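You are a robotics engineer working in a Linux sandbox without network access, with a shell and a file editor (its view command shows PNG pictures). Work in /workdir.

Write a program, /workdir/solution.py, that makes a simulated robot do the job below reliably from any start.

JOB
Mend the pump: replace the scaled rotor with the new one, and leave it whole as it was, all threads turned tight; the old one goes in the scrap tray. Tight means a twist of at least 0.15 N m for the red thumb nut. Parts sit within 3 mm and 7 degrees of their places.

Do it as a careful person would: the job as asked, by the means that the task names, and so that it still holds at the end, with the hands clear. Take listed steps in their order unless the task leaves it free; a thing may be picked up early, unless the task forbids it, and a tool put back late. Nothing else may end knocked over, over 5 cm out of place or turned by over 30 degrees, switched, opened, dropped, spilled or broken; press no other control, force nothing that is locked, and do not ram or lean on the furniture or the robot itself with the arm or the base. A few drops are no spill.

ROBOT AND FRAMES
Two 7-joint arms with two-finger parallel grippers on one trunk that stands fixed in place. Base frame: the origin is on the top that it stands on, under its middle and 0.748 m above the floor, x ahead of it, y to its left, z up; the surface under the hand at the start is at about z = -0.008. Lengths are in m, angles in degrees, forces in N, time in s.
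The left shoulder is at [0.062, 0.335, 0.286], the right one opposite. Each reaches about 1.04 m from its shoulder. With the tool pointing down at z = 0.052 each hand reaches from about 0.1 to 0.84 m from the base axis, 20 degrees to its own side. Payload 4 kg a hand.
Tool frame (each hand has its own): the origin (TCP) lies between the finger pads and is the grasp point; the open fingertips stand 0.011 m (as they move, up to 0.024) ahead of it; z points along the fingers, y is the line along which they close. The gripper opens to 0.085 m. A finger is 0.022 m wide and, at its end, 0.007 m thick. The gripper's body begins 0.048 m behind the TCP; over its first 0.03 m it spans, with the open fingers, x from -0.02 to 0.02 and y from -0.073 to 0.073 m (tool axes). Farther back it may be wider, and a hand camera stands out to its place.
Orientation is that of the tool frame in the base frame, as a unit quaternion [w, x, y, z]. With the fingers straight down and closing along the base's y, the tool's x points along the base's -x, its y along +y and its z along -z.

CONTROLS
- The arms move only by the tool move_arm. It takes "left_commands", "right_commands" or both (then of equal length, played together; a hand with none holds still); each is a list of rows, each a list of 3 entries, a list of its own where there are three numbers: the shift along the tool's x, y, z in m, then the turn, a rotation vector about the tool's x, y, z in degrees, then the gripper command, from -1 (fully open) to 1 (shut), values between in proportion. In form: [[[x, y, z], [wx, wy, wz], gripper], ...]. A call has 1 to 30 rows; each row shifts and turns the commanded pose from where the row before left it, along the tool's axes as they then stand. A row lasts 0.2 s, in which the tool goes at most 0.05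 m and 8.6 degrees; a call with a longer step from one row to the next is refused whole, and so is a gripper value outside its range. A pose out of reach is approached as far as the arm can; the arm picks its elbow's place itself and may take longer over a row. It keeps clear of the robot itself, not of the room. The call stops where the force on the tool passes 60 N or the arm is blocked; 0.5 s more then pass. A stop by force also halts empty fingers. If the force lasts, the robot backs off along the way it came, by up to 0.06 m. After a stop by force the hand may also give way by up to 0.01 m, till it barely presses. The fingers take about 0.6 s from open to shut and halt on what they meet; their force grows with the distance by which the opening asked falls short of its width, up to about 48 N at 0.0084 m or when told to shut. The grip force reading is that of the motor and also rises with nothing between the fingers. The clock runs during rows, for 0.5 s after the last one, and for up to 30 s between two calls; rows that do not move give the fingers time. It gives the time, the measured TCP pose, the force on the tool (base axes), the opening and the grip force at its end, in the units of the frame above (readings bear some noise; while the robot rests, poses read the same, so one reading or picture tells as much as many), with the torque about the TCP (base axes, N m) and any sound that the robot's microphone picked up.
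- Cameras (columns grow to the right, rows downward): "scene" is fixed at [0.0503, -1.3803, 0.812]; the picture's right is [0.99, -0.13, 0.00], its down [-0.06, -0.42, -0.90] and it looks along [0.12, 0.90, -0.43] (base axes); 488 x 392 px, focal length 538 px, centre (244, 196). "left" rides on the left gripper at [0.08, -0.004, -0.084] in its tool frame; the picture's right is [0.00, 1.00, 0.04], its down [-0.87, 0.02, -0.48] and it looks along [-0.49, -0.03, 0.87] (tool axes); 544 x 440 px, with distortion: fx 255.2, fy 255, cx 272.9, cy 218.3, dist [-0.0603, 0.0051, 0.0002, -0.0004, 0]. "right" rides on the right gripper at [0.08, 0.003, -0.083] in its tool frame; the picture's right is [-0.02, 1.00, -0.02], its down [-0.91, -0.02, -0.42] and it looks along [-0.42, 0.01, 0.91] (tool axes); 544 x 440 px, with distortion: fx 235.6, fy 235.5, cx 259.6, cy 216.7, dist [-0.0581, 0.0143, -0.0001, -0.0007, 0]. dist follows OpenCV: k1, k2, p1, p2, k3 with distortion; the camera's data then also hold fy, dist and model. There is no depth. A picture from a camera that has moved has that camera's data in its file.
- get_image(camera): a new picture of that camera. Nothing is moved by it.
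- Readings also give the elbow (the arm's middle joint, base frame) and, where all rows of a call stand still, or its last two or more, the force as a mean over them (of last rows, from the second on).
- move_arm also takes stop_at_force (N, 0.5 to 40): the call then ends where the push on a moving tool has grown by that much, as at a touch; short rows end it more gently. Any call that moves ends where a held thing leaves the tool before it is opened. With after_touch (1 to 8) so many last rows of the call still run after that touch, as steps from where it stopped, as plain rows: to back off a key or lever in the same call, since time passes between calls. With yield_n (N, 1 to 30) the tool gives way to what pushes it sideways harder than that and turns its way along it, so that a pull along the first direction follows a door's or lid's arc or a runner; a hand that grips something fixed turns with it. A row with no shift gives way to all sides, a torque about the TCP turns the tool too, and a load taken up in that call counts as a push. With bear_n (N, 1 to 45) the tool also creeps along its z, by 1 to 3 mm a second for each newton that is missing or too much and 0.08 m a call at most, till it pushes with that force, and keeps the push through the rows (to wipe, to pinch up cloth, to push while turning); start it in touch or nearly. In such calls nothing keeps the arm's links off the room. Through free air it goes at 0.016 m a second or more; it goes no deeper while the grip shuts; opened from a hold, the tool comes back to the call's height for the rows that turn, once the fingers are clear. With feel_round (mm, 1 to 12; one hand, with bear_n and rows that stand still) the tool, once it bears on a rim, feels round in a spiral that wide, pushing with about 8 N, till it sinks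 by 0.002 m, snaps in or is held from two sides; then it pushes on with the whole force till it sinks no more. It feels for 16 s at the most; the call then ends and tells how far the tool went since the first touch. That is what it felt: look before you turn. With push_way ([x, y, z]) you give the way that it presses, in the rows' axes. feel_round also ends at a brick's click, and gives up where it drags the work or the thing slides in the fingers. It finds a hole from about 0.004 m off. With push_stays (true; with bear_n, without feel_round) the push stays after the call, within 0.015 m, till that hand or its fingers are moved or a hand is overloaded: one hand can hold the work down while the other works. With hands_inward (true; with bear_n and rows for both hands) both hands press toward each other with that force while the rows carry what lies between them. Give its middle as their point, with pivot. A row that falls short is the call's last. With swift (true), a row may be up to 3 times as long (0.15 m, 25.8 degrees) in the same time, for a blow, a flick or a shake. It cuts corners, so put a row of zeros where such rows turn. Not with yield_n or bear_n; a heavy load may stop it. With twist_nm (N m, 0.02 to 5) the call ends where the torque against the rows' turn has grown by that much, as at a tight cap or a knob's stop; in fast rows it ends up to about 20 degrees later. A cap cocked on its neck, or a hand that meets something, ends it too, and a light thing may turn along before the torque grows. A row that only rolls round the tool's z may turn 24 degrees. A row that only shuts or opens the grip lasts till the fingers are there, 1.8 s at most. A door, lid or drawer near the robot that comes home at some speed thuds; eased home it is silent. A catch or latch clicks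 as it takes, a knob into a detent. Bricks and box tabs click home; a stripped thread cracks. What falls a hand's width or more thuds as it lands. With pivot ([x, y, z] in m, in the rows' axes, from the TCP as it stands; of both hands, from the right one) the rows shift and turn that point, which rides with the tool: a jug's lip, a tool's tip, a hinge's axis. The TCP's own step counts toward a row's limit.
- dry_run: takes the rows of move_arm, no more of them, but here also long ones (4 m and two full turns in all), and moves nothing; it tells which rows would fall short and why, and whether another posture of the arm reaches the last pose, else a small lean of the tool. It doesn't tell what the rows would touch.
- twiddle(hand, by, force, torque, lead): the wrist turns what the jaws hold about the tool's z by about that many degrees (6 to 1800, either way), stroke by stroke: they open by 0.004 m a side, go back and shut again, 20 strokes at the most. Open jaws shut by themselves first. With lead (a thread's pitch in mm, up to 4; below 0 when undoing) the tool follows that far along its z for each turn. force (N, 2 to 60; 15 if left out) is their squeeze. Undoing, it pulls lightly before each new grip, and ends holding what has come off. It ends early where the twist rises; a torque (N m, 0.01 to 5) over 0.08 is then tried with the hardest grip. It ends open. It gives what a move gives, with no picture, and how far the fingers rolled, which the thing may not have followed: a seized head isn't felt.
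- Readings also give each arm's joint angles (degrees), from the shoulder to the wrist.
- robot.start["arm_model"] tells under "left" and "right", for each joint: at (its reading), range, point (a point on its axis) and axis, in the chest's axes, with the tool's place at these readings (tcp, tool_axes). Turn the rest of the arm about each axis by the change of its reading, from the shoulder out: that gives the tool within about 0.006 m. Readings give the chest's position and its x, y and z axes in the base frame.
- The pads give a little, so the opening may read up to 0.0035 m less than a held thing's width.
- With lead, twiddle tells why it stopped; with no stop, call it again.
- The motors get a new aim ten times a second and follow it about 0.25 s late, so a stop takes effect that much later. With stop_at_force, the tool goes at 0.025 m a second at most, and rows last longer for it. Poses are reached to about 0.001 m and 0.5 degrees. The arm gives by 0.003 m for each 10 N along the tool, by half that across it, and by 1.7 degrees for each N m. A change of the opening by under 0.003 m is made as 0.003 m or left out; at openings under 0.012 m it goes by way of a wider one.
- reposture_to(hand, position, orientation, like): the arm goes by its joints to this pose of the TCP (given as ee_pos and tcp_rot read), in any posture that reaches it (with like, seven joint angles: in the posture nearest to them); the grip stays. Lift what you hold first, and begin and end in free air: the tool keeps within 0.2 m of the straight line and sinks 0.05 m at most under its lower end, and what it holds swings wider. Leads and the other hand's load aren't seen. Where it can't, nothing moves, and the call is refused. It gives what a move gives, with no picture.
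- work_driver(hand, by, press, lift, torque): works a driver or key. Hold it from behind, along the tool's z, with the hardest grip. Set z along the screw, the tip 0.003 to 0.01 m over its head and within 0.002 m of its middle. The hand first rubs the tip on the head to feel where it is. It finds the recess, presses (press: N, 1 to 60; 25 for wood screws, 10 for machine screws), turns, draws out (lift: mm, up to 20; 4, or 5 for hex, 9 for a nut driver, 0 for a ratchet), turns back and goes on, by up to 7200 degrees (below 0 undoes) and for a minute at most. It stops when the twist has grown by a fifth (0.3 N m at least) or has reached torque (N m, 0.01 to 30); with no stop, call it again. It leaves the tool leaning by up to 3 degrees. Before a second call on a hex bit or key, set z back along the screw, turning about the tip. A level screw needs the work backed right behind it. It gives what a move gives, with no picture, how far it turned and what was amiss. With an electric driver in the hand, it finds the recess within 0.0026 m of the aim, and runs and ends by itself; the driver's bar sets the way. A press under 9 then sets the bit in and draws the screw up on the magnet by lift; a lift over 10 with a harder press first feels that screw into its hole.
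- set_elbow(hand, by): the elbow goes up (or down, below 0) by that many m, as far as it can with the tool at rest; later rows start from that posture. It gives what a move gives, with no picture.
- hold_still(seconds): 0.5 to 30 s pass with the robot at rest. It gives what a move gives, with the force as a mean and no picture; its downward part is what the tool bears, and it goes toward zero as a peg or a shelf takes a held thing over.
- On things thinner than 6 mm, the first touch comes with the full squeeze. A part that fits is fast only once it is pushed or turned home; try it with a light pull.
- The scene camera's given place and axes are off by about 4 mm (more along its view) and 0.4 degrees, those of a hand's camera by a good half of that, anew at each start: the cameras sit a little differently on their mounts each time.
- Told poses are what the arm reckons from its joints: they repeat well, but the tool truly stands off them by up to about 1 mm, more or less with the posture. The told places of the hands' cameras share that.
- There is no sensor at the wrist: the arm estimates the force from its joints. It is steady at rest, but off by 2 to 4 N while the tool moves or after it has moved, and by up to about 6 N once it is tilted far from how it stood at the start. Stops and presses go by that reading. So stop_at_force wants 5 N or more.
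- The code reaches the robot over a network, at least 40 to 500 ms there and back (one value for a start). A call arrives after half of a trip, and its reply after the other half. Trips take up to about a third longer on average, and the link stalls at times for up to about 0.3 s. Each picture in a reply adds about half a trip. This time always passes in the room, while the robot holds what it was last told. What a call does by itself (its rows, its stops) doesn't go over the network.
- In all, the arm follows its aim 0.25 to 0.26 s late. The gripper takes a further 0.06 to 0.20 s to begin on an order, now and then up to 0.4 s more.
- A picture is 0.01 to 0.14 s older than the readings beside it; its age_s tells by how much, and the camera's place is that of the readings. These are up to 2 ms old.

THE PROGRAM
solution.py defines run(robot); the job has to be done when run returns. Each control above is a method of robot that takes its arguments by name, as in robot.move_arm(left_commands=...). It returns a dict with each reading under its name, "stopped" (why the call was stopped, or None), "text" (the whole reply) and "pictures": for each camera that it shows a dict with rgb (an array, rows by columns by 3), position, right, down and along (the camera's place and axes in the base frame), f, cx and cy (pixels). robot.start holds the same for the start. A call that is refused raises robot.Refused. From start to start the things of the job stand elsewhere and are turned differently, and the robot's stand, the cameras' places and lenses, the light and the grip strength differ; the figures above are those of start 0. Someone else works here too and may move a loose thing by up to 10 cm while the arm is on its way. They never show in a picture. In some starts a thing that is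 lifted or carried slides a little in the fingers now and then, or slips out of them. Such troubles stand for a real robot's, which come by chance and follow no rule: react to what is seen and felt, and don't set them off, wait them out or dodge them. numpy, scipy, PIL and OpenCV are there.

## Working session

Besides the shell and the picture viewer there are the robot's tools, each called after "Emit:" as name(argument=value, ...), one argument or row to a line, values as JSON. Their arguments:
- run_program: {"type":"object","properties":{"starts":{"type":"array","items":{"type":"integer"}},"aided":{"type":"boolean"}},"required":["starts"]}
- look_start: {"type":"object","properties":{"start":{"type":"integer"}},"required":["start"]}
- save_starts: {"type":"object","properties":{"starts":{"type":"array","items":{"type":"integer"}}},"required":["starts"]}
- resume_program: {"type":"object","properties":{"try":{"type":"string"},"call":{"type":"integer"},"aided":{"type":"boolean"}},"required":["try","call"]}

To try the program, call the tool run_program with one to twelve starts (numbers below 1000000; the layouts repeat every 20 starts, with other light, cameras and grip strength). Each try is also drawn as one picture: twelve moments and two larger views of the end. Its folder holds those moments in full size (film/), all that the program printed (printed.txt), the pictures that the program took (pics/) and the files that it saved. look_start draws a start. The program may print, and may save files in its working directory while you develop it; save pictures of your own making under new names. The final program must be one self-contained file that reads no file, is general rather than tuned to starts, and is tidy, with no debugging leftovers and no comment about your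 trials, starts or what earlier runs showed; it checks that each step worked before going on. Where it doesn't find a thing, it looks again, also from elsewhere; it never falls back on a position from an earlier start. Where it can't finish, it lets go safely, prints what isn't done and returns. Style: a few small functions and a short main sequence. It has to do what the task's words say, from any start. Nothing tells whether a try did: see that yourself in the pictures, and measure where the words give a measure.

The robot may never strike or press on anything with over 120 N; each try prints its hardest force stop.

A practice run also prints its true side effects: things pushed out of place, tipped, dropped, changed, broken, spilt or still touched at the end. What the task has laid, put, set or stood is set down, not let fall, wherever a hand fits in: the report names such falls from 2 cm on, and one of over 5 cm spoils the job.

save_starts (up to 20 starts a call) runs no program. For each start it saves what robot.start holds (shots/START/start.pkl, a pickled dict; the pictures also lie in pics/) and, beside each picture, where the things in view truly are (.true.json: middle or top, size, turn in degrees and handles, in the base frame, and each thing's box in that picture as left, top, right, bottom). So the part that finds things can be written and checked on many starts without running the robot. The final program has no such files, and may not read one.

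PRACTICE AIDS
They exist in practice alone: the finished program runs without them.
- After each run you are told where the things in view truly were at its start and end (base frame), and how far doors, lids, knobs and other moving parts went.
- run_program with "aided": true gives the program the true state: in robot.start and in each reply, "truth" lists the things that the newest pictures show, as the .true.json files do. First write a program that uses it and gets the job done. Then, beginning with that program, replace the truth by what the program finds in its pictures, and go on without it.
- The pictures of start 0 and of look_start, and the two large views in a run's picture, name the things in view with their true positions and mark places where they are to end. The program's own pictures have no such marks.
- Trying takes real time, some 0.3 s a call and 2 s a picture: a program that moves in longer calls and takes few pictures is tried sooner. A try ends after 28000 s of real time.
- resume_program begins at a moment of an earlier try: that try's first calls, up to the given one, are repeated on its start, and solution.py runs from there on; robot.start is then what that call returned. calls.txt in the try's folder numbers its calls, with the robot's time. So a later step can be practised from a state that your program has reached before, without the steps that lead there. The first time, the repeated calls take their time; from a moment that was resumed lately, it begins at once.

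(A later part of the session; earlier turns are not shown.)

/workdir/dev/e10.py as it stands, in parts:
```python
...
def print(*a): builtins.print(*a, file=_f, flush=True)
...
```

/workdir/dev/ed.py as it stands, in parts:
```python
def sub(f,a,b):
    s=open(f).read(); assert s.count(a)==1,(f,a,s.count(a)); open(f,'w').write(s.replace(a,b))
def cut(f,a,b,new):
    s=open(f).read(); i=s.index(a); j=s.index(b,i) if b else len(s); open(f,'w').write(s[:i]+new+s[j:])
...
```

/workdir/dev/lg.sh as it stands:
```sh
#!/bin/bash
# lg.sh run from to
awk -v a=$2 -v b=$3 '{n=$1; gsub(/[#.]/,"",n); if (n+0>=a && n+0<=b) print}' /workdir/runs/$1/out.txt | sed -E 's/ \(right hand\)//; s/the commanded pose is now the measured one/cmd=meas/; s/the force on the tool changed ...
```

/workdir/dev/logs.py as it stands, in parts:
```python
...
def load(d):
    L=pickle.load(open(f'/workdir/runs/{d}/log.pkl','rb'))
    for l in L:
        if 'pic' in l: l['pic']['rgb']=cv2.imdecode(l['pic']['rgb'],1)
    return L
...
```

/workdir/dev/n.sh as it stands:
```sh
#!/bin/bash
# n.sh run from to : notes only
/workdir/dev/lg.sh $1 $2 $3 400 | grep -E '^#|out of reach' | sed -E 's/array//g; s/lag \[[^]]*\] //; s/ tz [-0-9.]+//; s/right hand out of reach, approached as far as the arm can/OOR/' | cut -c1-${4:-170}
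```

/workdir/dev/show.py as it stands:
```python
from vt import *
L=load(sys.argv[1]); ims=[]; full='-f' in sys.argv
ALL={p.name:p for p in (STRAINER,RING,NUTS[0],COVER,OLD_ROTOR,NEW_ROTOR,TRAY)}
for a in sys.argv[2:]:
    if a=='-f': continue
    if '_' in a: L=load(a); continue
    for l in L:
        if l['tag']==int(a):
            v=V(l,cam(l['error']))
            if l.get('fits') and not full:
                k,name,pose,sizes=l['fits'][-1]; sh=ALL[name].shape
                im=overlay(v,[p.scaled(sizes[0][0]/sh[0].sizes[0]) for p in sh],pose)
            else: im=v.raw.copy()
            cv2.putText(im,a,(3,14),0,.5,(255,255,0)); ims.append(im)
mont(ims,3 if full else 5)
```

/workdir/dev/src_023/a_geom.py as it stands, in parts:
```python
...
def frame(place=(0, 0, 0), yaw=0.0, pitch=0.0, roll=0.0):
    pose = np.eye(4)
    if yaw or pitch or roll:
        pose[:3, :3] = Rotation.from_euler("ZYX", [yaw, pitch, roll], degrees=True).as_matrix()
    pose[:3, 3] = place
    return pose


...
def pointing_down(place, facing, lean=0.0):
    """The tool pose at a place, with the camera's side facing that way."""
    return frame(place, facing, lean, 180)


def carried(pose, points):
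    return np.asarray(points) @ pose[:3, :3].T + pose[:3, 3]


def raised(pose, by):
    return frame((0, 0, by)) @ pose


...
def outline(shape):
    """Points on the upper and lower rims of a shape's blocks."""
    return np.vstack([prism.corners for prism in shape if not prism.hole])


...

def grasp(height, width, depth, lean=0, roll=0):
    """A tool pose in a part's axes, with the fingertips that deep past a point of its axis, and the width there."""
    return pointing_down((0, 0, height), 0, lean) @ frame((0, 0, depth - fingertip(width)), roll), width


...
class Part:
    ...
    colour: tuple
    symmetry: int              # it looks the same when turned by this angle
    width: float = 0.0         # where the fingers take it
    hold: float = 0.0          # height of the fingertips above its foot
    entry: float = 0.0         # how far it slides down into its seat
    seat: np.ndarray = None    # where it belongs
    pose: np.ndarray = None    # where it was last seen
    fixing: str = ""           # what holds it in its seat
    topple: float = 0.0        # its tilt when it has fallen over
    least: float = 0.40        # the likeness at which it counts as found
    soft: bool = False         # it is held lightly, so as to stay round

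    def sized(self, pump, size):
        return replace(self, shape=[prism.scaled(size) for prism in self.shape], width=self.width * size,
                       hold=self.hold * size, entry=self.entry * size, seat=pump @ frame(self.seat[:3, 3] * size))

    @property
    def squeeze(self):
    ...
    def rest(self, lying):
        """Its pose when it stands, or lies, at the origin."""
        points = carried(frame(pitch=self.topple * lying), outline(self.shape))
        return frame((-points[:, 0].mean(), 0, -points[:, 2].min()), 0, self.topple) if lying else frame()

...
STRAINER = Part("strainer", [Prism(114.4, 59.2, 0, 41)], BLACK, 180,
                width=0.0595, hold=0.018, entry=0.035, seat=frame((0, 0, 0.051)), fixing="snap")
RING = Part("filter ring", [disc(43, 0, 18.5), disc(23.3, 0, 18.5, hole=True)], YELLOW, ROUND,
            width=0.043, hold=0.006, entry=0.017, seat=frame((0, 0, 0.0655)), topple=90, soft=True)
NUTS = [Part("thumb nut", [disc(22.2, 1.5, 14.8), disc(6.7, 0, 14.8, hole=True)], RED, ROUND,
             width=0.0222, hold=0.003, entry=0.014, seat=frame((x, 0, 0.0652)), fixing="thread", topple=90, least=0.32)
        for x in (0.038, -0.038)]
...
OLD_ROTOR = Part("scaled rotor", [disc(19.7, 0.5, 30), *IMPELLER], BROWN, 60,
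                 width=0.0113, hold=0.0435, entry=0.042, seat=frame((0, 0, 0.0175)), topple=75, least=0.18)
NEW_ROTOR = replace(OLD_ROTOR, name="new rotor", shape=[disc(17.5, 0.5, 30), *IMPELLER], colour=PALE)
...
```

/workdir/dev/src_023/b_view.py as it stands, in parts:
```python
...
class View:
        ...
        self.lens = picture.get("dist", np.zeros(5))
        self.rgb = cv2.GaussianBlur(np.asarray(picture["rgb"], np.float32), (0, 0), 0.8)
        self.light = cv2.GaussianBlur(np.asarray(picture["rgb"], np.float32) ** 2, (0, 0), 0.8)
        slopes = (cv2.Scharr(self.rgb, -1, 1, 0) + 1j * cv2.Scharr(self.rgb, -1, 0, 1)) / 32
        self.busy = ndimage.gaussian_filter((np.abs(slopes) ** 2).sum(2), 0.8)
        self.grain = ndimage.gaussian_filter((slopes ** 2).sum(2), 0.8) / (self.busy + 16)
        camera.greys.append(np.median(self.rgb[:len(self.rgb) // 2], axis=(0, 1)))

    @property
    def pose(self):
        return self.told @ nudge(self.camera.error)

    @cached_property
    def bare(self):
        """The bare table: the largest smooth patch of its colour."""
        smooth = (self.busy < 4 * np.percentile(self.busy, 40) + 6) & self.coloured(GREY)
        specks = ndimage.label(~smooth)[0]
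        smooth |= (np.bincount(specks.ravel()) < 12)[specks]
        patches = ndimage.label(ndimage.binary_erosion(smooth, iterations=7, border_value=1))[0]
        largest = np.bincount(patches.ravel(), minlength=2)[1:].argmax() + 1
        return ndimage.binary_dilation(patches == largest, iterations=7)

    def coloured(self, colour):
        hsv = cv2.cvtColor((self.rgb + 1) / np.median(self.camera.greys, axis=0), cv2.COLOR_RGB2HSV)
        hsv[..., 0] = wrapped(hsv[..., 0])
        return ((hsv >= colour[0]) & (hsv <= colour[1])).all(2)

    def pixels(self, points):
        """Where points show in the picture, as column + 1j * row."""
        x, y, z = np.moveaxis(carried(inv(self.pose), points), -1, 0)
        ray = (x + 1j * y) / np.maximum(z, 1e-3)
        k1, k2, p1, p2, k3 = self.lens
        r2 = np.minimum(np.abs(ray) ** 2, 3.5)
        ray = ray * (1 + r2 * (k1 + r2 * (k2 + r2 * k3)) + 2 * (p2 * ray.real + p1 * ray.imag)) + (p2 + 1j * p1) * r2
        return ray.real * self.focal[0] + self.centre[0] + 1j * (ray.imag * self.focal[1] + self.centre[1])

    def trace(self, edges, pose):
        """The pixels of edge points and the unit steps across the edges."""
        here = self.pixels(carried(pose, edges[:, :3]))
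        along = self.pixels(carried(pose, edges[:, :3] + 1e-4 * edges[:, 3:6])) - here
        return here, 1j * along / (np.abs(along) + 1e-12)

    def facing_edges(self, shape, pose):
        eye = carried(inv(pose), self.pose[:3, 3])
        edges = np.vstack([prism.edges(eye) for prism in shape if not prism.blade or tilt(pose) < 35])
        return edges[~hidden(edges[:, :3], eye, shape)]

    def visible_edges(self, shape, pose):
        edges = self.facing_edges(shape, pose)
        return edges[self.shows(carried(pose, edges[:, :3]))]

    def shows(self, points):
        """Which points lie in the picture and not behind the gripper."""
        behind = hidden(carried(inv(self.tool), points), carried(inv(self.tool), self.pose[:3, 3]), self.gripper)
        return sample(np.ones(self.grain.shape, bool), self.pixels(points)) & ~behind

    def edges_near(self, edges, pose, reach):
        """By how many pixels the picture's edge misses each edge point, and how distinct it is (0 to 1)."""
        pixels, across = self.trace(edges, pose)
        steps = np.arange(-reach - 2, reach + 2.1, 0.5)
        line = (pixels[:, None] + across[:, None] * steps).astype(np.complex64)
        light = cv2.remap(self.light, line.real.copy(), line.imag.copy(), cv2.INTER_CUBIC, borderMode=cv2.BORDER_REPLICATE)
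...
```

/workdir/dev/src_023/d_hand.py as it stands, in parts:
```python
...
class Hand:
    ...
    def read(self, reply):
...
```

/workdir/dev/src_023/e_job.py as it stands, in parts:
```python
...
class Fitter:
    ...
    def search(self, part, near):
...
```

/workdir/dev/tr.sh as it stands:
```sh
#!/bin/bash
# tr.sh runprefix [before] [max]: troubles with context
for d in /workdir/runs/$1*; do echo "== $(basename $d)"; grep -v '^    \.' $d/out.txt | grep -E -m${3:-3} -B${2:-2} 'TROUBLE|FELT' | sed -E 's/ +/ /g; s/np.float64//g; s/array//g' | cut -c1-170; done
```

View /workdir/pics/a.png

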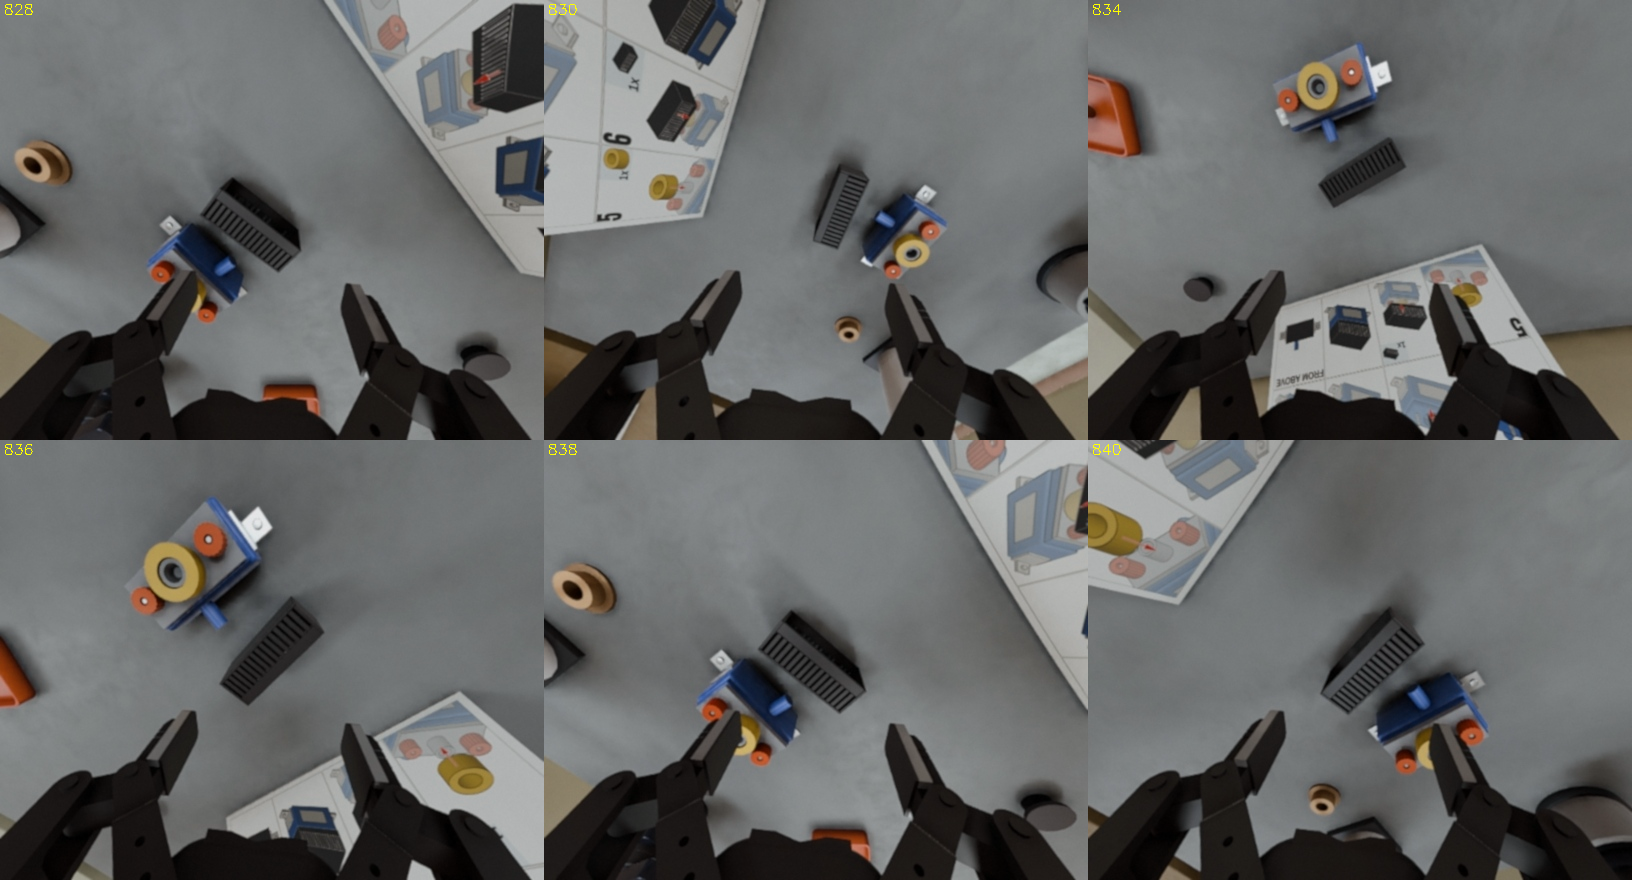

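```bash
cd /workdir && dev/tr.sh 023_start20 4 12 | cut -c1-200 | tail -50; cd dev; cat > slips.py <<'E'
import pickle,glob,re,sys
for d in sorted(sum([glob.glob('/workdir/runs/%s_*'%p) for p in sys.argv[1:]],[])):
    try: T=open(d+'/out.txt').read()
    except: continue
    ev=re.findall(r'#(\d+) TROUBLE the (.*?) (slipped|is not where|is not in the fingers|did not stay)',T)
    if not ev: continue
    L=pickle.load(open(d+'/log.pkl','rb'))
    for n,name,kind in ev[:4]:
        n=int(n); key=name.split()[0 if 'rotor' in name else -1]
        b=[[(t['centre'],t['tilt']) for t in l['truth'] if key in t['name'] and 'centre' in t] for l in L if l['tag']<n-(0 if kind=='slipped' else 2)]
        a=[[(t['centre'],t['tilt']) for t in l['truth'] if key in t['name'] and 'centre' in t] for l in L if l['tag']>n+2]
        b=[x for x in b if x]; a=[x for x in a if x]
        z=re.search(r'\.%d [\d.]+ \d+[^\[]*\[([^\]]*)\]'%n,T)
        print(d.split('/')[-1],n,name,kind,z and z.group(1),'->',a[0] if a else None)
E
python slips.py 019 022 023
```

```text
== 023_start20
#375 sees scrap tray 0.5 [-0.1 -0.1 0. ] ERR [-2.2 1.6 0.9] yaw 0 tilt 0
#375 plan new rotor [(0.7, 0, 11, 0)] 
#377 sees new rotor 0.41 [0.2 1.1 0. ] ERR [-0.2 -0.9 0.2] yaw -0 tilt 0
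#379 sees new rotor -0.04 [0.7 0.8 0. ] ERR [ 3.4 52.9 10.2] yaw -17 tilt 75
#379 TROUBLE the new rotor is not where it was 
--
#397 locate new rotor [(0.14, ([0.3 , 0.226, 0.001]), 75), (0.14, ([0.3 , 0.226, 0.001]), 75)] 
#399 locate new rotor [(0.12, ([0.3 , 0.227, 0.002]), 75), (0.11, ([0.3 , 0.227, 0.002]), 75)] 
#401 locate new rotor [(0.22, ([-0.014, -0.027, 0.002]), 75), (0.13, ([ 0.454, -0.068, 0.002]), 75)] 
#407 locate new rotor [(0.07, ([ 0.006, -0.017, 0.031]), 81), (0.04, ([ 0.003, -0.044, 0.018]), 75)] 
#408 TROUBLE a pose was out of reach 
--
#446 locate new rotor [(0.07, ([ 0.451, -0.071, 0.002]), 75), (0.06, ([ 0.453, -0.068, 0.002]), 75)] 
#448 locate new rotor [(0.23, ([-0.013, -0.033, 0.002]), 75), (0.14, ([ 0.454, -0.068, 0.002]), 75)] 
#450 locate new rotor [(0.12, ([ 0.456, -0.069, 0.002]), 75), (0.1, ([ 0.401, -0.01 , 0.002]), 75)] 
#452 locate new rotor [(0.08, ([0.231, 0.086, 0.002]), 75), (0.05, ([0.266, 0.049, 0.002]), 75)] 
#452 TROUBLE the new rotor was not found 
--
#488 locate new rotor [(0.13, ([0.304, 0.225, 0.002]), 75), (0.06, ([-0.014, -0.029, 0.002]), 75)] 
#490 locate new rotor [(0.23, ([0.303, 0.226, 0.002]), 75), (0.22, ([0.302, 0.226, 0.002]), 75)] 
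#492 locate new rotor [(0.25, ([0.301, 0.226, 0.002]), 75), (0.25, ([0.301, 0.226, 0.002]), 75)] 
#498 locate new rotor [(0.05, ([-0.007, 0.043, 0.012]), 71), (0.01, ([-0.002, 0.046, 0.012]), 75)] 
#502 TROUBLE a pose was out of reach 
--
#518 locate new rotor [(0.18, ([0.3 , 0.225, 0.002]), 75), (0.17, ([0.3 , 0.225, 0.002]), 75)] 
#520 locate new rotor [(0.21, ([0.3 , 0.226, 0.001]), 75), (0.21, ([0.3 , 0.226, 0.001]), 75)] 
#522 locate new rotor [(0.13, ([0.3 , 0.226, 0.002]), 75), (0.12, ([0.3 , 0.226, 0.002]), 75)] 
#524 locate new rotor [(0.23, ([-0.012, -0.027, 0.002]), 75), (0.1, ([-0.019, 0.038, 0.002]), 75)] 
#525 TROUBLE a pose was out of reach 
--
#543 locate new rotor [(0.12, ([0.3 , 0.225, 0.002]), 75), (0.11, ([0.3 , 0.225, 0.002]), 75)] 
#545 locate new rotor [(0.15, ([0.3 , 0.226, 0.001]), 75), (0.14, ([0.3 , 0.226, 0.001]), 75)] 
#547 locate new rotor [(0.11, ([0.3 , 0.227, 0.002]), 75), (0.11, ([0.3 , 0.227, 0.002]), 75)] 
#549 locate new rotor [(0.19, ([-0.012, -0.027, 0.002]), 75), (0.07, ([ 0.444, -0.346, 0.002]), 75)] 
#550 TROUBLE a pose was out of reach 
--
#569 locate new rotor [(0.16, ([0.3 , 0.226, 0.002]), 75), (0.16, ([0.3 , 0.226, 0.002]), 75)] 
#571 locate new rotor [(0.14, ([0.3 , 0.226, 0.002]), 75), (0.13, ([0.3 , 0.226, 0.002]), 75)] 
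#573 locate new rotor [(0.16, ([ 0.454, -0.069, 0.002]), 75), (0.13, ([-0.023, -0.029, 0.002]), 75)] 
#579 locate new rotor [(0.09, ([ 0.453, -0.068, 0.002]), 75), (0.08, ([ 0.427, -0.029, 0.057]), 66)] 
#580 TROUBLE a pose was out of reach 
--
#606 locate new rotor [(0.15, ([0.3 , 0.226, 0.001]), 75), (0.15, ([0.3 , 0.226, 0.002]), 75)] 
#608 locate new rotor [(0.14, ([0.3 , 0.226, 0.002]), 75), (0.14, ([0.3 , 0.226, 0.002]), 75)] 
#610 locate new rotor [(0.13, ([-0.022, -0.029, 0.002]), 75), (0.11, ([ 0.401, -0.01 , 0.002]), 75)] 
#616 locate new rotor [(0.0, ([-0.041, -0.031, 0.065]), 68), (0.0, ([ 0.021, -0.078, 0.039]), 74)] 
#617 TROUBLE a pose was out of reach 
019_start0 480 load slipped 0.2227 0.1418 0.0905 -> None
019_start1 35 load slipped  0.5609 -0.0945  0.0571 -> None
019_start1 564 load slipped 0.5005 0.0395 0.133  -> None
019_start1 583 load slipped 0.4998 0.039  0.1335 -> None
019_start1 602 load slipped 0.5006 0.0395 0.1333 -> None
019_start2 474 load slipped 0.3256 0.1025 0.0922 -> None
019_start2 520 load slipped 0.3293 0.0665 0.0929 -> None
019_start2 543 load slipped 0.2393 0.1405 0.0189 -> None
019_start2 595 load slipped 0.3287 0.0655 0.1329 -> None
019_start3 292 load slipped  0.4818 -0.0308  0.1222 -> None
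019_start3 438 load slipped 0.5863 0.0253 0.0858 -> None
019_start3 469 filter ring is not where None -> [([0.404, -0.061, 0.002], 0)]
019_start4 296 load slipped 0.1105 0.1397 0.1207 -> None
019_start8 255 load slipped 0.215  0.2322 0.0629 -> None
019_start8 279 load slipped 0.2429 0.1653 0.1249 -> None
019_start9 242 new rotor is not where None -> [([0.37, -0.024, 0.012], 75)]
022_start15 339 new rotor is not where None -> [([0.289, 0.154, 0.007], 75)]
022_start16 353 thumb nut slipped 0.4525 0.0121 0.1324 -> [([0.476, -0.021, 0.01], 90), ([0.322, 0.133, 0.007], 0)]
022_start16 387 thumb nut is not where None -> [([0.322, 0.133, 0.007], 0)]
022_start16 455 thumb nut is not where None -> [([0.476, -0.021, 0.01], 90), ([0.322, 0.133, 0.007], 0)]
022_start16 484 thumb nut is not where None -> [([0.476, -0.021, 0.01], 90), ([0.322, 0.133, 0.007], 0)]
023_start1 798 strainer slipped 0.5087 0.0171 0.1334 -> [([0.513, -0.037, 0.016], 0)]
023_start16 615 filter ring is not in the fingers None -> [([0.607, -0.123, 0.009], 0)]
023_start16 647 filter ring is not in the fingers None -> [([0.607, -0.123, 0.009], 0)]
023_start16 679 filter ring is not in the fingers None -> [([0.606, -0.123, 0.009], 0)]
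023_start16 711 filter ring is not in the fingers None -> [([0.606, -0.123, 0.009], 0)]
023_start20 379 new rotor is not where None -> [([0.303, 0.253, 0.008], 75)]
023_start23 362 cover is not where None -> [([0.686, -0.18, 0.004], 0)]
023_start8 403 new rotor slipped 0.18   0.1517 0.0685 -> [([0.18, 0.152, 0.015], 0)]
023_start8 823 strainer slipped 0.4113 0.128  0.1264 -> [([0.38, 0.129, 0.018], 90)]
```

```bash
cd /workdir && dev/n.sh 023_start20 375 400; dev/n.sh 023_start16 605 650; cd dev; python show.py 023_start20 379 382 384 386 388 390 392 394 396 -f
```

```text
#375 sees scrap tray 0.5 [-0.1 -0.1 0. ] ERR [-2.2 1.6 0.9] yaw 0 tilt 0
#375 plan new rotor [(0.7, 0, 11, 0)] 
#377 sees new rotor 0.41 [0.2 1.1 0. ] ERR [-0.2 -0.9 0.2] yaw -0 tilt 0
#379 sees new rotor -0.04 [0.7 0.8 0. ] ERR [ 3.4 52.9 10.2] yaw -17 tilt 75
#379 TROUBLE the new rotor is not where it was 
#383 sees new rotor -0.05 [-0.2 -0.8 0. ] ERR [ 2.6 51.3 10.2] yaw -17 tilt 75
#389 locate new rotor [(0.44, ([0.3 , 0.227, 0.002]), 75), (0.44, ([0.3 , 0.227, 0.002]), 75)] 
#389 locate new rotor [(0.44, ([0.3 , 0.227, 0.002]), 75), (0.44, ([0.3 , 0.227, 0.002]), 75)] 
#391 locate new rotor [(0.39, ([0.3 , 0.227, 0.002]), 75), (0.37, ([0.3 , 0.227, 0.002]), 75)] 
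#393 locate new rotor [(0.1, ([0.3 , 0.227, 0.002]), 75), (0.1, ([0.3 , 0.227, 0.002]), 75)] 
#395 locate new rotor [(0.12, ([0.3 , 0.225, 0.002]), 75), (0.12, ([0.3 , 0.225, 0.002]), 75)] 
#397 locate new rotor [(0.14, ([0.3 , 0.226, 0.001]), 75), (0.14, ([0.3 , 0.226, 0.001]), 75)] 
#399 locate new rotor [(0.12, ([0.3 , 0.227, 0.002]), 75), (0.11, ([0.3 , 0.227, 0.002]), 75)] 
#606 sees filter ring 0.82 [0.2 0. 0. ] ERR [ 0.3 -0.2 -0.5] yaw 7 tilt 0
#608 sees filter ring 0.81 [-0.4 0.1 0. ] ERR [-0.1 -0.1 -0.5] yaw 7 tilt 0
#611 hold filter ring 0.71 [-0.2 0.4 0. ] 0.0 ERR [-0.5 0.6 -0.5] yaw 7 tilt 0
#615 hold filter ring 0.01 [-0.3 0.5 -1.6] 0.5 ERR [-119.3 151.9 105.3] yaw 7 tilt 0
#615 TROUBLE the filter ring is not in the fingers as it was 
#617 hold filter ring -0.02 [-0. 0.1 1.5] 0.2 ERR [-119. 151.9 120.2] yaw 7 tilt 0
#620 sees filter ring -0.06 [-0. -2. 0.] ERR [-119. 150. -0.5] yaw 7 tilt 0
#621 sees filter ring 0.03 [ 1.8 -0.4 0. ] ERR [-117.4 151. 68.3] yaw 7 tilt 0
#627 locate filter ring [(0.73, ([ 0.608, -0.122, -0.001]), 0), (0.72, ([ 0.608, -0.122, -0.001]), 0)] 
#633 locate filter ring [(0.82, ([ 0.607, -0.122, -0.001]), 0), (0.82, ([ 0.607, -0.122, -0.001]), 0)] 
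#635 sees cover 0.5 [-0.2 0.1 0. ] ERR [-0.4 0.4 -0.4] yaw 0 tilt 0
#635 plan filter ring [(0.1, 0, 45, 0)] 
#638 sees filter ring 0.84 [ 0. -0.1 0. ] ERR [ 0.2 0.5 -0.4] yaw 5 tilt 0
#640 sees filter ring 0.82 [-0.3 0.1 0. ] ERR [-0.1 0.6 -0.4] yaw 6 tilt 0
#643 hold filter ring 0.72 [ 0. -0.1 -0. ] 0.0 ERR [-0. -0.3 -0.4] yaw 7 tilt 0
#647 hold filter ring 0.0 [-0.2 0.3 -5.2] 0.2 ERR [-119.4 151.4 109.2] yaw -7 tilt 0
#647 TROUBLE the filter ring is not in the fingers as it was 
#649 hold filter ring 0.0 [ 0.1 -0.2 1.3] 0.2 ERR [-118.4 151.6 120.9] yaw -7 tilt 0
```

View /workdir/pics/a.png

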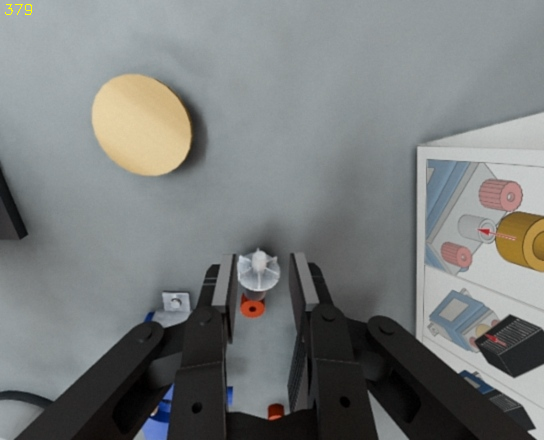

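```bash
cd /workdir && dev/lg.sh 023_start16 609 614; for n in 642 674 706 738; do dev/lg.sh 023_start16 $n $((n+2)); done; for d in runs/02[23]_*; do echo "$(basename $d) size $(grep -m1 '^#[0-9]* pump' $d/out.txt | sed -E 's/.*\] ([0-9.]{5})[0-9]* [-0-9.e]+ \[.*/\1/') $(grep -B1 'hold filter ring' $d/out.txt | grep -oE 'gap [0-9.]+|ring [-0-9.]+ \[[^]]*\]' | sed -E 's/ +/ /g; s/gap 0.0//; s/ring//' | head -8| tr '\n' ' ')"; done
```

```text
 .609 1036.3 9 stop_at_force=8 [ 0.6065 -0.1222 0.0269] lag [ 1.9 1.5 -0.1] f [1.4 1.3 3.2] tz 0.03 gap 0.0629 q [ 24 54 7 75 -8 52 -41]
 .610 1037.4 1 [ 0.6066 -0.1222 0.027 ] lag [ 2. 1.5 -0. ] f [1.4 1.3 3.2] tz 0.03 gap 0.0422 q [ 24 54 7 75 -8 52 -41]
#611 hold filter ring 0.71 [-0.2 0.4 0. ] 0.0 ERR [-0.5 0.6 -0.5] yaw 7 tilt 0
 .612 1039.4 5 [ 0.6073 -0.1223 0.0389] lag [ 2.7 1.3 -0.1] f [0.1 1.3 0.7] tz -0.11 gap 0.0422 q [ 24 53 7 74 -7 53 -41]
 .613 1041.5 7 [ 0.6068 -0.1227 0.1269] lag [ 2.4 0.8 -0.2] f [1.3 2.2 0.9] tz -0.09 gap 0.0422 q [ 25 46 8 70 -6 64 -42]
 .614 1043.8 8 [0.4883 0.0294 0.1313] lag [-0.4 -0.8 -0.3] f [0.8 0.3 2.2] tz -0.04 gap 0.0422 q [ 44 43 8 77 -6 61 -61]
 .642 1093.8 1 [ 0.6069 -0.122 0.0266] lag [ 2. 1.2 -0.4] f [1.7 0.3 3.8] tz 0.02 gap 0.0422 q [ 26 54 10 75 -11 52 -41]
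#643 hold filter ring 0.72 [ 0. -0.1 -0. ] 0.0 ERR [-0. -0.3 -0.4] yaw 7 tilt 0
 .644 1095.8 5 [ 0.6073 -0.122 0.039 ] lag [2.4 1.2 0. ] f [0.9 1. 0.9] tz -0.14 gap 0.0422 q [ 26 53 11 75 -10 53 -41]
 .674 1150.1 1 [ 0.6075 -0.1225 0.0264] lag [ 2.7 1.1 -0.3] f [0.7 0.5 3.8] tz 0.18 gap 0.0422 q [ 28 54 14 75 -14 52 -38]
#675 hold filter ring 0.67 [-0.6 -0.1 -0. ] 0.0 ERR [-0.4 -0.1 -0.5] yaw 6 tilt 0
 .676 1152.1 5 [ 0.6073 -0.1226 0.0386] lag [ 2.4 1. -0.1] f [0.7 2. 0.1] tz -0.01 gap 0.0422 q [ 28 53 14 75 -14 53 -39]
 .706 1206.9 1 [ 0.6064 -0.1225 0.0273] lag [2.5 1.2 0.1] f [1.2 1.5 1.8] tz 0.02 gap 0.0422 q [ 30 55 17 75 -18 53 -36]
#707 hold filter ring 0.68 [-0.1 -0. 0. ] 0.0 ERR [ 0.3 0.3 -0.5] yaw 6 tilt 0
 .708 1209.0 5 [ 0.6063 -0.1228 0.0387] lag [ 2.4 0.9 -0.5] f [1. 1.3 1. ] tz 0.0 gap 0.0422 q [ 30 54 18 75 -17 54 -36]
 .738 1263.3 1 [ 0.6065 -0.1234 0.0266] lag [3. 1.1 0.1] f [0.9 0.3 3.1] tz -0.04 gap 0.0425 q [ 28 54 14 76 -15 52 -9]
#739 hold filter ring 0.49 [-0.5 0.2 0. ] 0.0 ERR [-0.6 0.6 -0.9] yaw 7 tilt 0
 .740 1265.3 5 [ 0.6065 -0.1234 0.039 ] lag [3. 1. 0.5] f [0.7 0.9 0.6] tz -0.07 gap 0.0425 q [ 28 53 15 75 -15 54 -9]
022_start10 size 0.914 392  0.59 [-0.1 0.2 0. ] 392  0.65 [0.1 0.1 0.3]  0.65 [ 0.1 -0. -0.2] 364  0.4 [-0.1 0.4 -0. ] 364 
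022_start11 size 0.915 392  0.58 [-0.1 -0.4 0. ] 389  0.55 [ 0.1 0. -1.4]  0.55 [-0.1 0.2 0.3] 364  0.47 [-0.7 -0.5 0. ] 364 
022_start12 size 0.944 403  0.55 [-0.4 -0.5 0. ] 403  0.65 [-0.2 -0. 0.2]  0.66 [-0.4 0.2 -0.2] 379  0.55 [-0.1 0.3 0. ] 379 
022_start13 size 0.963 41  0.66 [-0.3 0.3 -0. ] 41  0.66 [ 0.3 -0.2 -0.3]  0.62 [ 0. 0.1 -0.2] 392  0.67 [-0.5 0.3 0. ] 392 
022_start14 size 0.917 395  0.59 [0. 0.7 0. ] 395  0.62 [ 0. 0.1 -0.1]  0.63 [ 0.1 -0.2 -0. ] 369  0.42 [ 0.2 -0.1 0. ] 369 
022_start15 size 0.957 411  0.62 [-0.6 -0.5 -0. ] 411  0.64 [0.1 0. 0.1]  0.64 [ 0. -0.2 0.1] 
022_start16 size 1.049 449  0.65 [0. 0.1 0. ] 449  0.68 [ 0.3 0. -0.2]  0.71 [-0.4 -0.3 0.1] 
022_start17 size 0.939 403  0.69 [-0.2 0.9 0. ] 403  0.72 [-0.1 -0. -0. ]  0.73 [-0.1 0.3 0.1] 377  0.5 [-0.2 0.5 0. ] 377 
022_start18 size 1.023 439  0.67 [-0.4 -0.3 0. ] 439  0.66 [-0.3 -0.1 0. ]  0.72 [ 0.2 -0.2 0.6] 
022_start19 size 0.963 41  0.66 [0.1 0. 0. ] 41  0.66 [-0.1 0.3 -0.5]  0.68 [-0.2 -0.3 0.4] 392  0.45 [-0. 0.3 0. ] 389 
023_start1 size 0.953 411  0.6 [ 0. -0.8 -0. ] 411  0.66 [-0.1 0.1 0.2]  0.67 [-0.1 0.2 -0. ] 384  0.41 [ 0.1 -0.2 0. ] 384 
023_start15 size 0.959 411  0.63 [0.1 0.2 0. ] 411  0.65 [ 0.1 -0.1 -0. ]  0.65 [-0. 0.2 -0.1] 387  0.42 [ 0.1 -0.8 0. ] 387 
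023_start16 size 1.051 449  0.66 [-0.3 0.2 0. ] 445  0.65 [ 0.1 0.2 -1. ]  0.69 [-0.3 -0.1 0.4] 422  0.71 [-0.2 0.4 0. ] 422 
023_start18 size 1.023 439  0.63 [-0. -0.5 -0. ] 439  0.66 [-0.3 -0.3 0. ]  0.7 [-0.5 0.1 0.4] 404  0.38 [0. 0.7 0. ] 404 
023_start2 size 0.953 408  0.58 [-0.2 0.4 -0. ] 408  0.65 [-0. 0.4 -0. ]  0.66 [-0. -0.4 0. ] 388  0.55 [0.1 0.4 0. ] 388 
023_start20 size 0.994 432  0.69 [ 0.3 -0.5 -0. ] 432  0.69 [-0.1 -0.2 0.2]  0.66 [0.1 0.1 0.1] 
023_start23 size 0.989 425  0.68 [ 0.1 0.4 -0. ] 425  0.7 [-0.1 0.1 0.2]  0.73 [-0.4 -0.1 -0.2] 401  0.4 [ 0.1 -0.2 -0. ] 401 
023_start25 size 1.054 452  0.66 [-0.6 -0.4 -0. ] 452  0.71 [ 0.1 0.1 -0.1]  0.73 [-0. 0.1 -0. ] 424  0.48 [0.1 0. 0. ] 424 
023_start26 size 0.958 413  0.64 [-0.1 -0.2 0. ] 413  0.67 [-0.3 0.1 -0.3]  0.66 [ 0.4 -0.2 -0.1] 383  0.55 [-0.3 0.5 0. ] 383 
023_start27 size 1.045 448  0.71 [-0.5 -0.5 0. ] 448  0.73 [ 0.4 0. -0.3]  0.75 [ 0.1 -0.3 -0.2] 424  0.41 [-0.5 0. -0. ] 424 
023_start8 size 0.947 408  0.56 [-0.2 -0.7 0. ] 408  0.62 [-0.3 0.1 0.4]  0.61 [ 0. -0.2 -0.6] 384  0.53 [-0.3 -0.6 0. ] 384 
023_start9 size 1.027 441  0.71 [-0.1 -0.5 -0. ] 441  0.69 [-0. 0.1 -0.1]  0.7 [ 0.1 -0. 0. ] 422  0.63 [ 0.3 -0.7 0. ] 422 
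```

```bash
cd /workdir/dev; python show.py 023_start16 608 611 643 675 739 023_start25 $(grep 'hold filter' ../runs/023_start25/out.txt | sed -n '4,6p' | cut -d' ' -f1 | tr -d '#') 023_start27 $(grep 'hold filter' ../runs/023_start27/out.txt | sed -n '4,5p' | cut -d' ' -f1 | tr -d '#'); sed -n '609,613p' ../runs/023_start16/calls.txt | cut -c1-200
```

```text
609 1036.3 s move_arm
610 1037.4 s move_arm
611 1037.6 s get_image
612 1039.4 s move_arm
613 1041.5 s move_arm
```

View /workdir/pics/a.png

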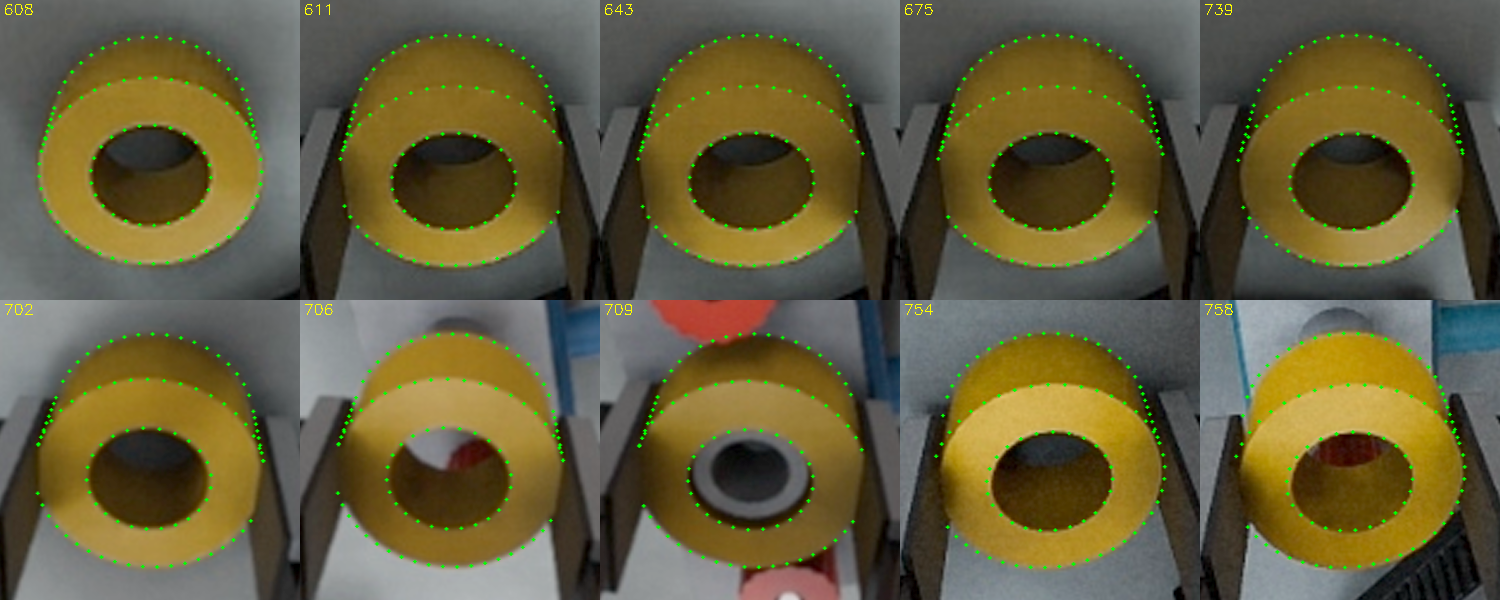

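```bash
cd /workdir && grep -h -B1 'out of reach' runs/023_*/out.txt | grep '^    \.' | sed -E 's/lag \[[^]]*\] f \[[^]]*\] tz [-0-9.]+//; s/ +/ /g' | cut -c1-200 | head -30
```

```text
 .408 791.0 23 [ 0.0051 -0.1754 0.1441] gap 0.0848 q [ 24 17 -98 145 27 41 -76] !! right hand out of reach, approached as far as the arm can: row 6 (row 6: joint 4 at its end (1 is at the shoulder); s
 .499 1445.5 30 LEFT [0.0332 0.2177 0.1875] gap 0.0852 q [ 59 -23 -26 145 -12 56 53] !! left hand out of reach, approached as far as the arm can: row 14 (row 14: the arm would meet the robot's body; s
 .502 1452.2 0 LEFT hand=left like=[0, 10, 0, 50, 0, 90, 0] [0.5233 0.3351 0.6152] gap 0.0852 q [ 4 4 7 54 -1 90 2]
 .525 1673.7 27 [ 0.1263 -0.2208 0.1977] gap 0.0848 q [-108 18 -164 142 6 55 93] !! right hand out of reach, approached as far as the arm can: row 15 (row 15: the arm would meet the robot's body; shor
 .550 1912.6 27 [ 0.0886 -0.2078 0.1907] gap 0.0848 q [ 85 -18 6 144 2 54 81] !! right hand out of reach, approached as far as the arm can: row 16 (row 16: the arm would meet the robot's body; short b
 .580 2148.5 30 [ 0.1035 -0.171 0.142 ] gap 0.0848 q [-12 -7 -77 145 -11 38 56] !! right hand out of reach, approached as far as the arm can: row 24 (row 24: joint 4 at its end (1 is at the shoulder);
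 .617 2402.0 18 [ 0.0138 -0.2125 0.1933] gap 0.0848 q [ 58 -23 -32 143 -15 58 -34] !! right hand out of reach, approached as far as the arm can: row 7 (row 7: the arm would meet the robot's body; shor
```

```bash
cd /workdir; diff -r src dev/src_023 && echo same; cat dev/ed.py dev/build.py; ls dev | tr '\n' ' '; ls runs | tail -3
```

```text
same
def sub(f,a,b):
    s=open(f).read(); assert s.count(a)==1,(f,a,s.count(a)); open(f,'w').write(s.replace(a,b))
def cut(f,a,b,new):
    s=open(f).read(); i=s.index(a); j=s.index(b,i) if b else len(s); open(f,'w').write(s[:i]+new+s[j:])
A,B,C,D,E=['/workdir/src/'+n for n in ('a_geom.py','b_view.py','c_map.py','d_hand.py','e_job.py')]
import glob,sys,re
final=len(sys.argv)>1 and sys.argv[1]=='final'
s=''.join(open(f).read() for f in sorted(glob.glob('/workdir/src/[a-y]_*.py')))
if final: s=''.join(l for l in s.splitlines(True) if not re.match(r'\s*note\(',l))
else: s+=open('/workdir/src/z_dev.py').read()+''.join(open(f).read() for f in sys.argv[1:])
compile(s,'s','exec'); open('/workdir/solution.py','w').write(s); print(len(s.splitlines()),'lines')
base0.py build.py cal.pkl col.pkl e1.py e10.py e11.py e2.py e20.py e3.py e4.py e5.py e6.py e7.py e8.py e9.py ed.py lay.py lg.sh logs.py mont.py n.sh show.py slips.py src_015 src_019 src_023 t1.py t10.py t11.py t12.py t2.py t3.py t4.py t5.py t6.py t7.py t8.py t9.py tr.sh vt.py 023_start27
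023_start8
023_start9
```

```bash
cd /workdir && PYTHONPATH=dev python - <<'E'
from ed import *
sub(A,'''    topple: float = 0.0        # its tilt when it has fallen over
''','''    upsets: tuple = ()         # pitch and roll of the ways it may fall over, the nearest to standing first
    tumbled: bool = False      # it was lost, so that it may be upside down without showing it
''')
cut(A,'''    @property
    def lying(self):''','''BLACK =''','''    @property
    def centre(self):
        return np.array([0, 0, outline(self.shape)[:, 2].max() / 2])

    @property
    def spins(self):
        """The turns about its axis that make no difference to the hand."""
        return np.array([frame(yaw=yaw) for yaw in range(0, 360, self.symmetry)])

    @property
    def rests(self):
        """The poses in which it can rest at the origin."""
        poses = [frame(pitch=pitch, roll=roll) @ frame(-self.centre) for pitch, roll in ((0, 0), *self.upsets)]
        return [raised(pose, -carried(pose, outline(self.shape))[:, 2].min()) for pose in poses]

    @property
    def upset(self):
        """The number of the rest that it is in: 0 if it stands."""
        return int(np.argmax([rest[2, :3] @ self.pose[2, :3] for rest in self.rests]))

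    @property
    def top_grasp(self):
        return grasp(self.hold, self.width, 0)

    @property
    def grasps(self):
        """All ways to take it. The first ones lead on from each of its rests in turn."""
        block, length = max(self.shape, key=lambda prism: prism.corner), 2 * self.centre[2]
        waist = max(block.top - 0.004, 0.015), max(self.width, 2 * block.corner)
        shank = 0.4 * self.shape[0].top, 2 * self.shape[0].corner
        leaning = [grasp(*waist, 0.007, lean) for lean in (-35, -25, -15, 15, 25)]
        if not block.corner:
            sides = (0, length, self.width), (-90, self.width, length), (180, length, self.width), (90, self.width, length)
            return [self.top_grasp, *(grasp(height / 2, width, 0.018, -45, axes=frame((-block.core[0], 0, length / 2), roll=roll))
                                      for roll, height, width in sides), *leaning]
        return ([self.top_grasp]
                + [grasp(*waist, 0.004, lean, axes=axes) for lean in (-55, -45, -65) for axes in (frame(), self.flip)]
                + [grasp(*across, 0.005, lean, roll) for across in (waist, shank) for lean in (-75, -90, -105) for roll in (0, 180)]
                + [grasp(length / 2, length, 0.005, -90, roll) for roll in (-90, 90)] + leaning)

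    @property
    def flip(self):
        return frame(2 * self.centre, roll=180)


''')
sub(A,'''def grasp(height, width, depth, lean=0, roll=0):''','''def grasp(height, width, depth, lean=0, roll=0, axes=np.eye(4)):''')
sub(A,'''    return pointing_down((0, 0, height), 0, lean) @ frame''','''    return axes @ pointing_down((0, 0, height), 0, lean) @ frame''')
sub(A,'''fixing="snap")''','''fixing="snap", upsets=((90, 0), (0, 90), (0, 180)))''')
sub(A,'topple=90, soft','upsets=((90, 0),), soft')
sub(A,'topple=90, least','upsets=((90, 0), (0, 180)), least')
sub(A,'topple=75,','upsets=((75, 0),),')
E
grep -n 'lying\|\.rest(\|grasps\|topple\|waist' src/[b-e]*.py | cut -c1-170
```

```text
src/c_map.py:86:    for lying, level in product({False, upset and part.topple > 0}, (0, 0.012, 0.036, 0.06, 0.084) if perched else (0,)):
src/c_map.py:87:        yaws = range(0, 360, 12) if lying else range(0, part.symmetry, {ROUND: ROUND, 60: 10, 180: 6}[part.symmetry])
src/c_map.py:88:        rests = [frame((0, 0, level), yaw) @ part.rest(lying) for yaw in yaws]
src/e_job.py:140:    def plan(self, part, grasps, targets, costs=0.0, spins=None):
src/e_job.py:143:        for pose, width in grasps:
src/e_job.py:155:    def plan_aside(self, part, grasps, spins=None):
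src/e_job.py:164:        for lying in {False, part.lying}:
src/e_job.py:165:            pose, width = (part.lying_grasps() if lying else part.grasps(False))[0]
src/e_job.py:166:            footprint = np.vstack([carried(part.rest(lying), outline(part.shape))[::6, :2], [0, 0]])
src/e_job.py:168:            targets.append(spots @ part.rest(lying))
src/e_job.py:169:            costs.append(np.repeat(remote, len(turns)) + 1500 * crowding ** 2 + 9 * lying
src/e_job.py:171:        return self.plan(part, grasps, np.vstack(targets), np.hstack(costs), spins)
src/e_job.py:214:        yaws = (0, 20, -20) if part.symmetry == 60 and not part.lying else (0,)
src/e_job.py:391:        grasps = part.lying_grasps() if part.lying else part.grasps(not part.seated)
src/e_job.py:392:        self.carry(part, self.planner.plan_aside(part, grasps, 1 if part.seated else None))
src/e_job.py:404:            grasps = part.lying_grasps() if part.lying else part.grasps(not part.seated)
src/e_job.py:406:            return self.planner.plan(part, grasps, spots @ part.rest(part.lying), spins=1 if part.seated else None)
src/e_job.py:422:            return None if tilt(part.pose) > 0.5 else self.planner.plan(part, part.grasps(False), seats, 20 * turned)
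src/e_job.py:432:            self.travel(raised(part.seat @ part.grasps(False)[0][0], 0.045))
src/e_job.py:441:        self.travel(frame(nut.pose[:3, 3], heading(nut.seat)) @ nut.grasps(False)[0][0])
```

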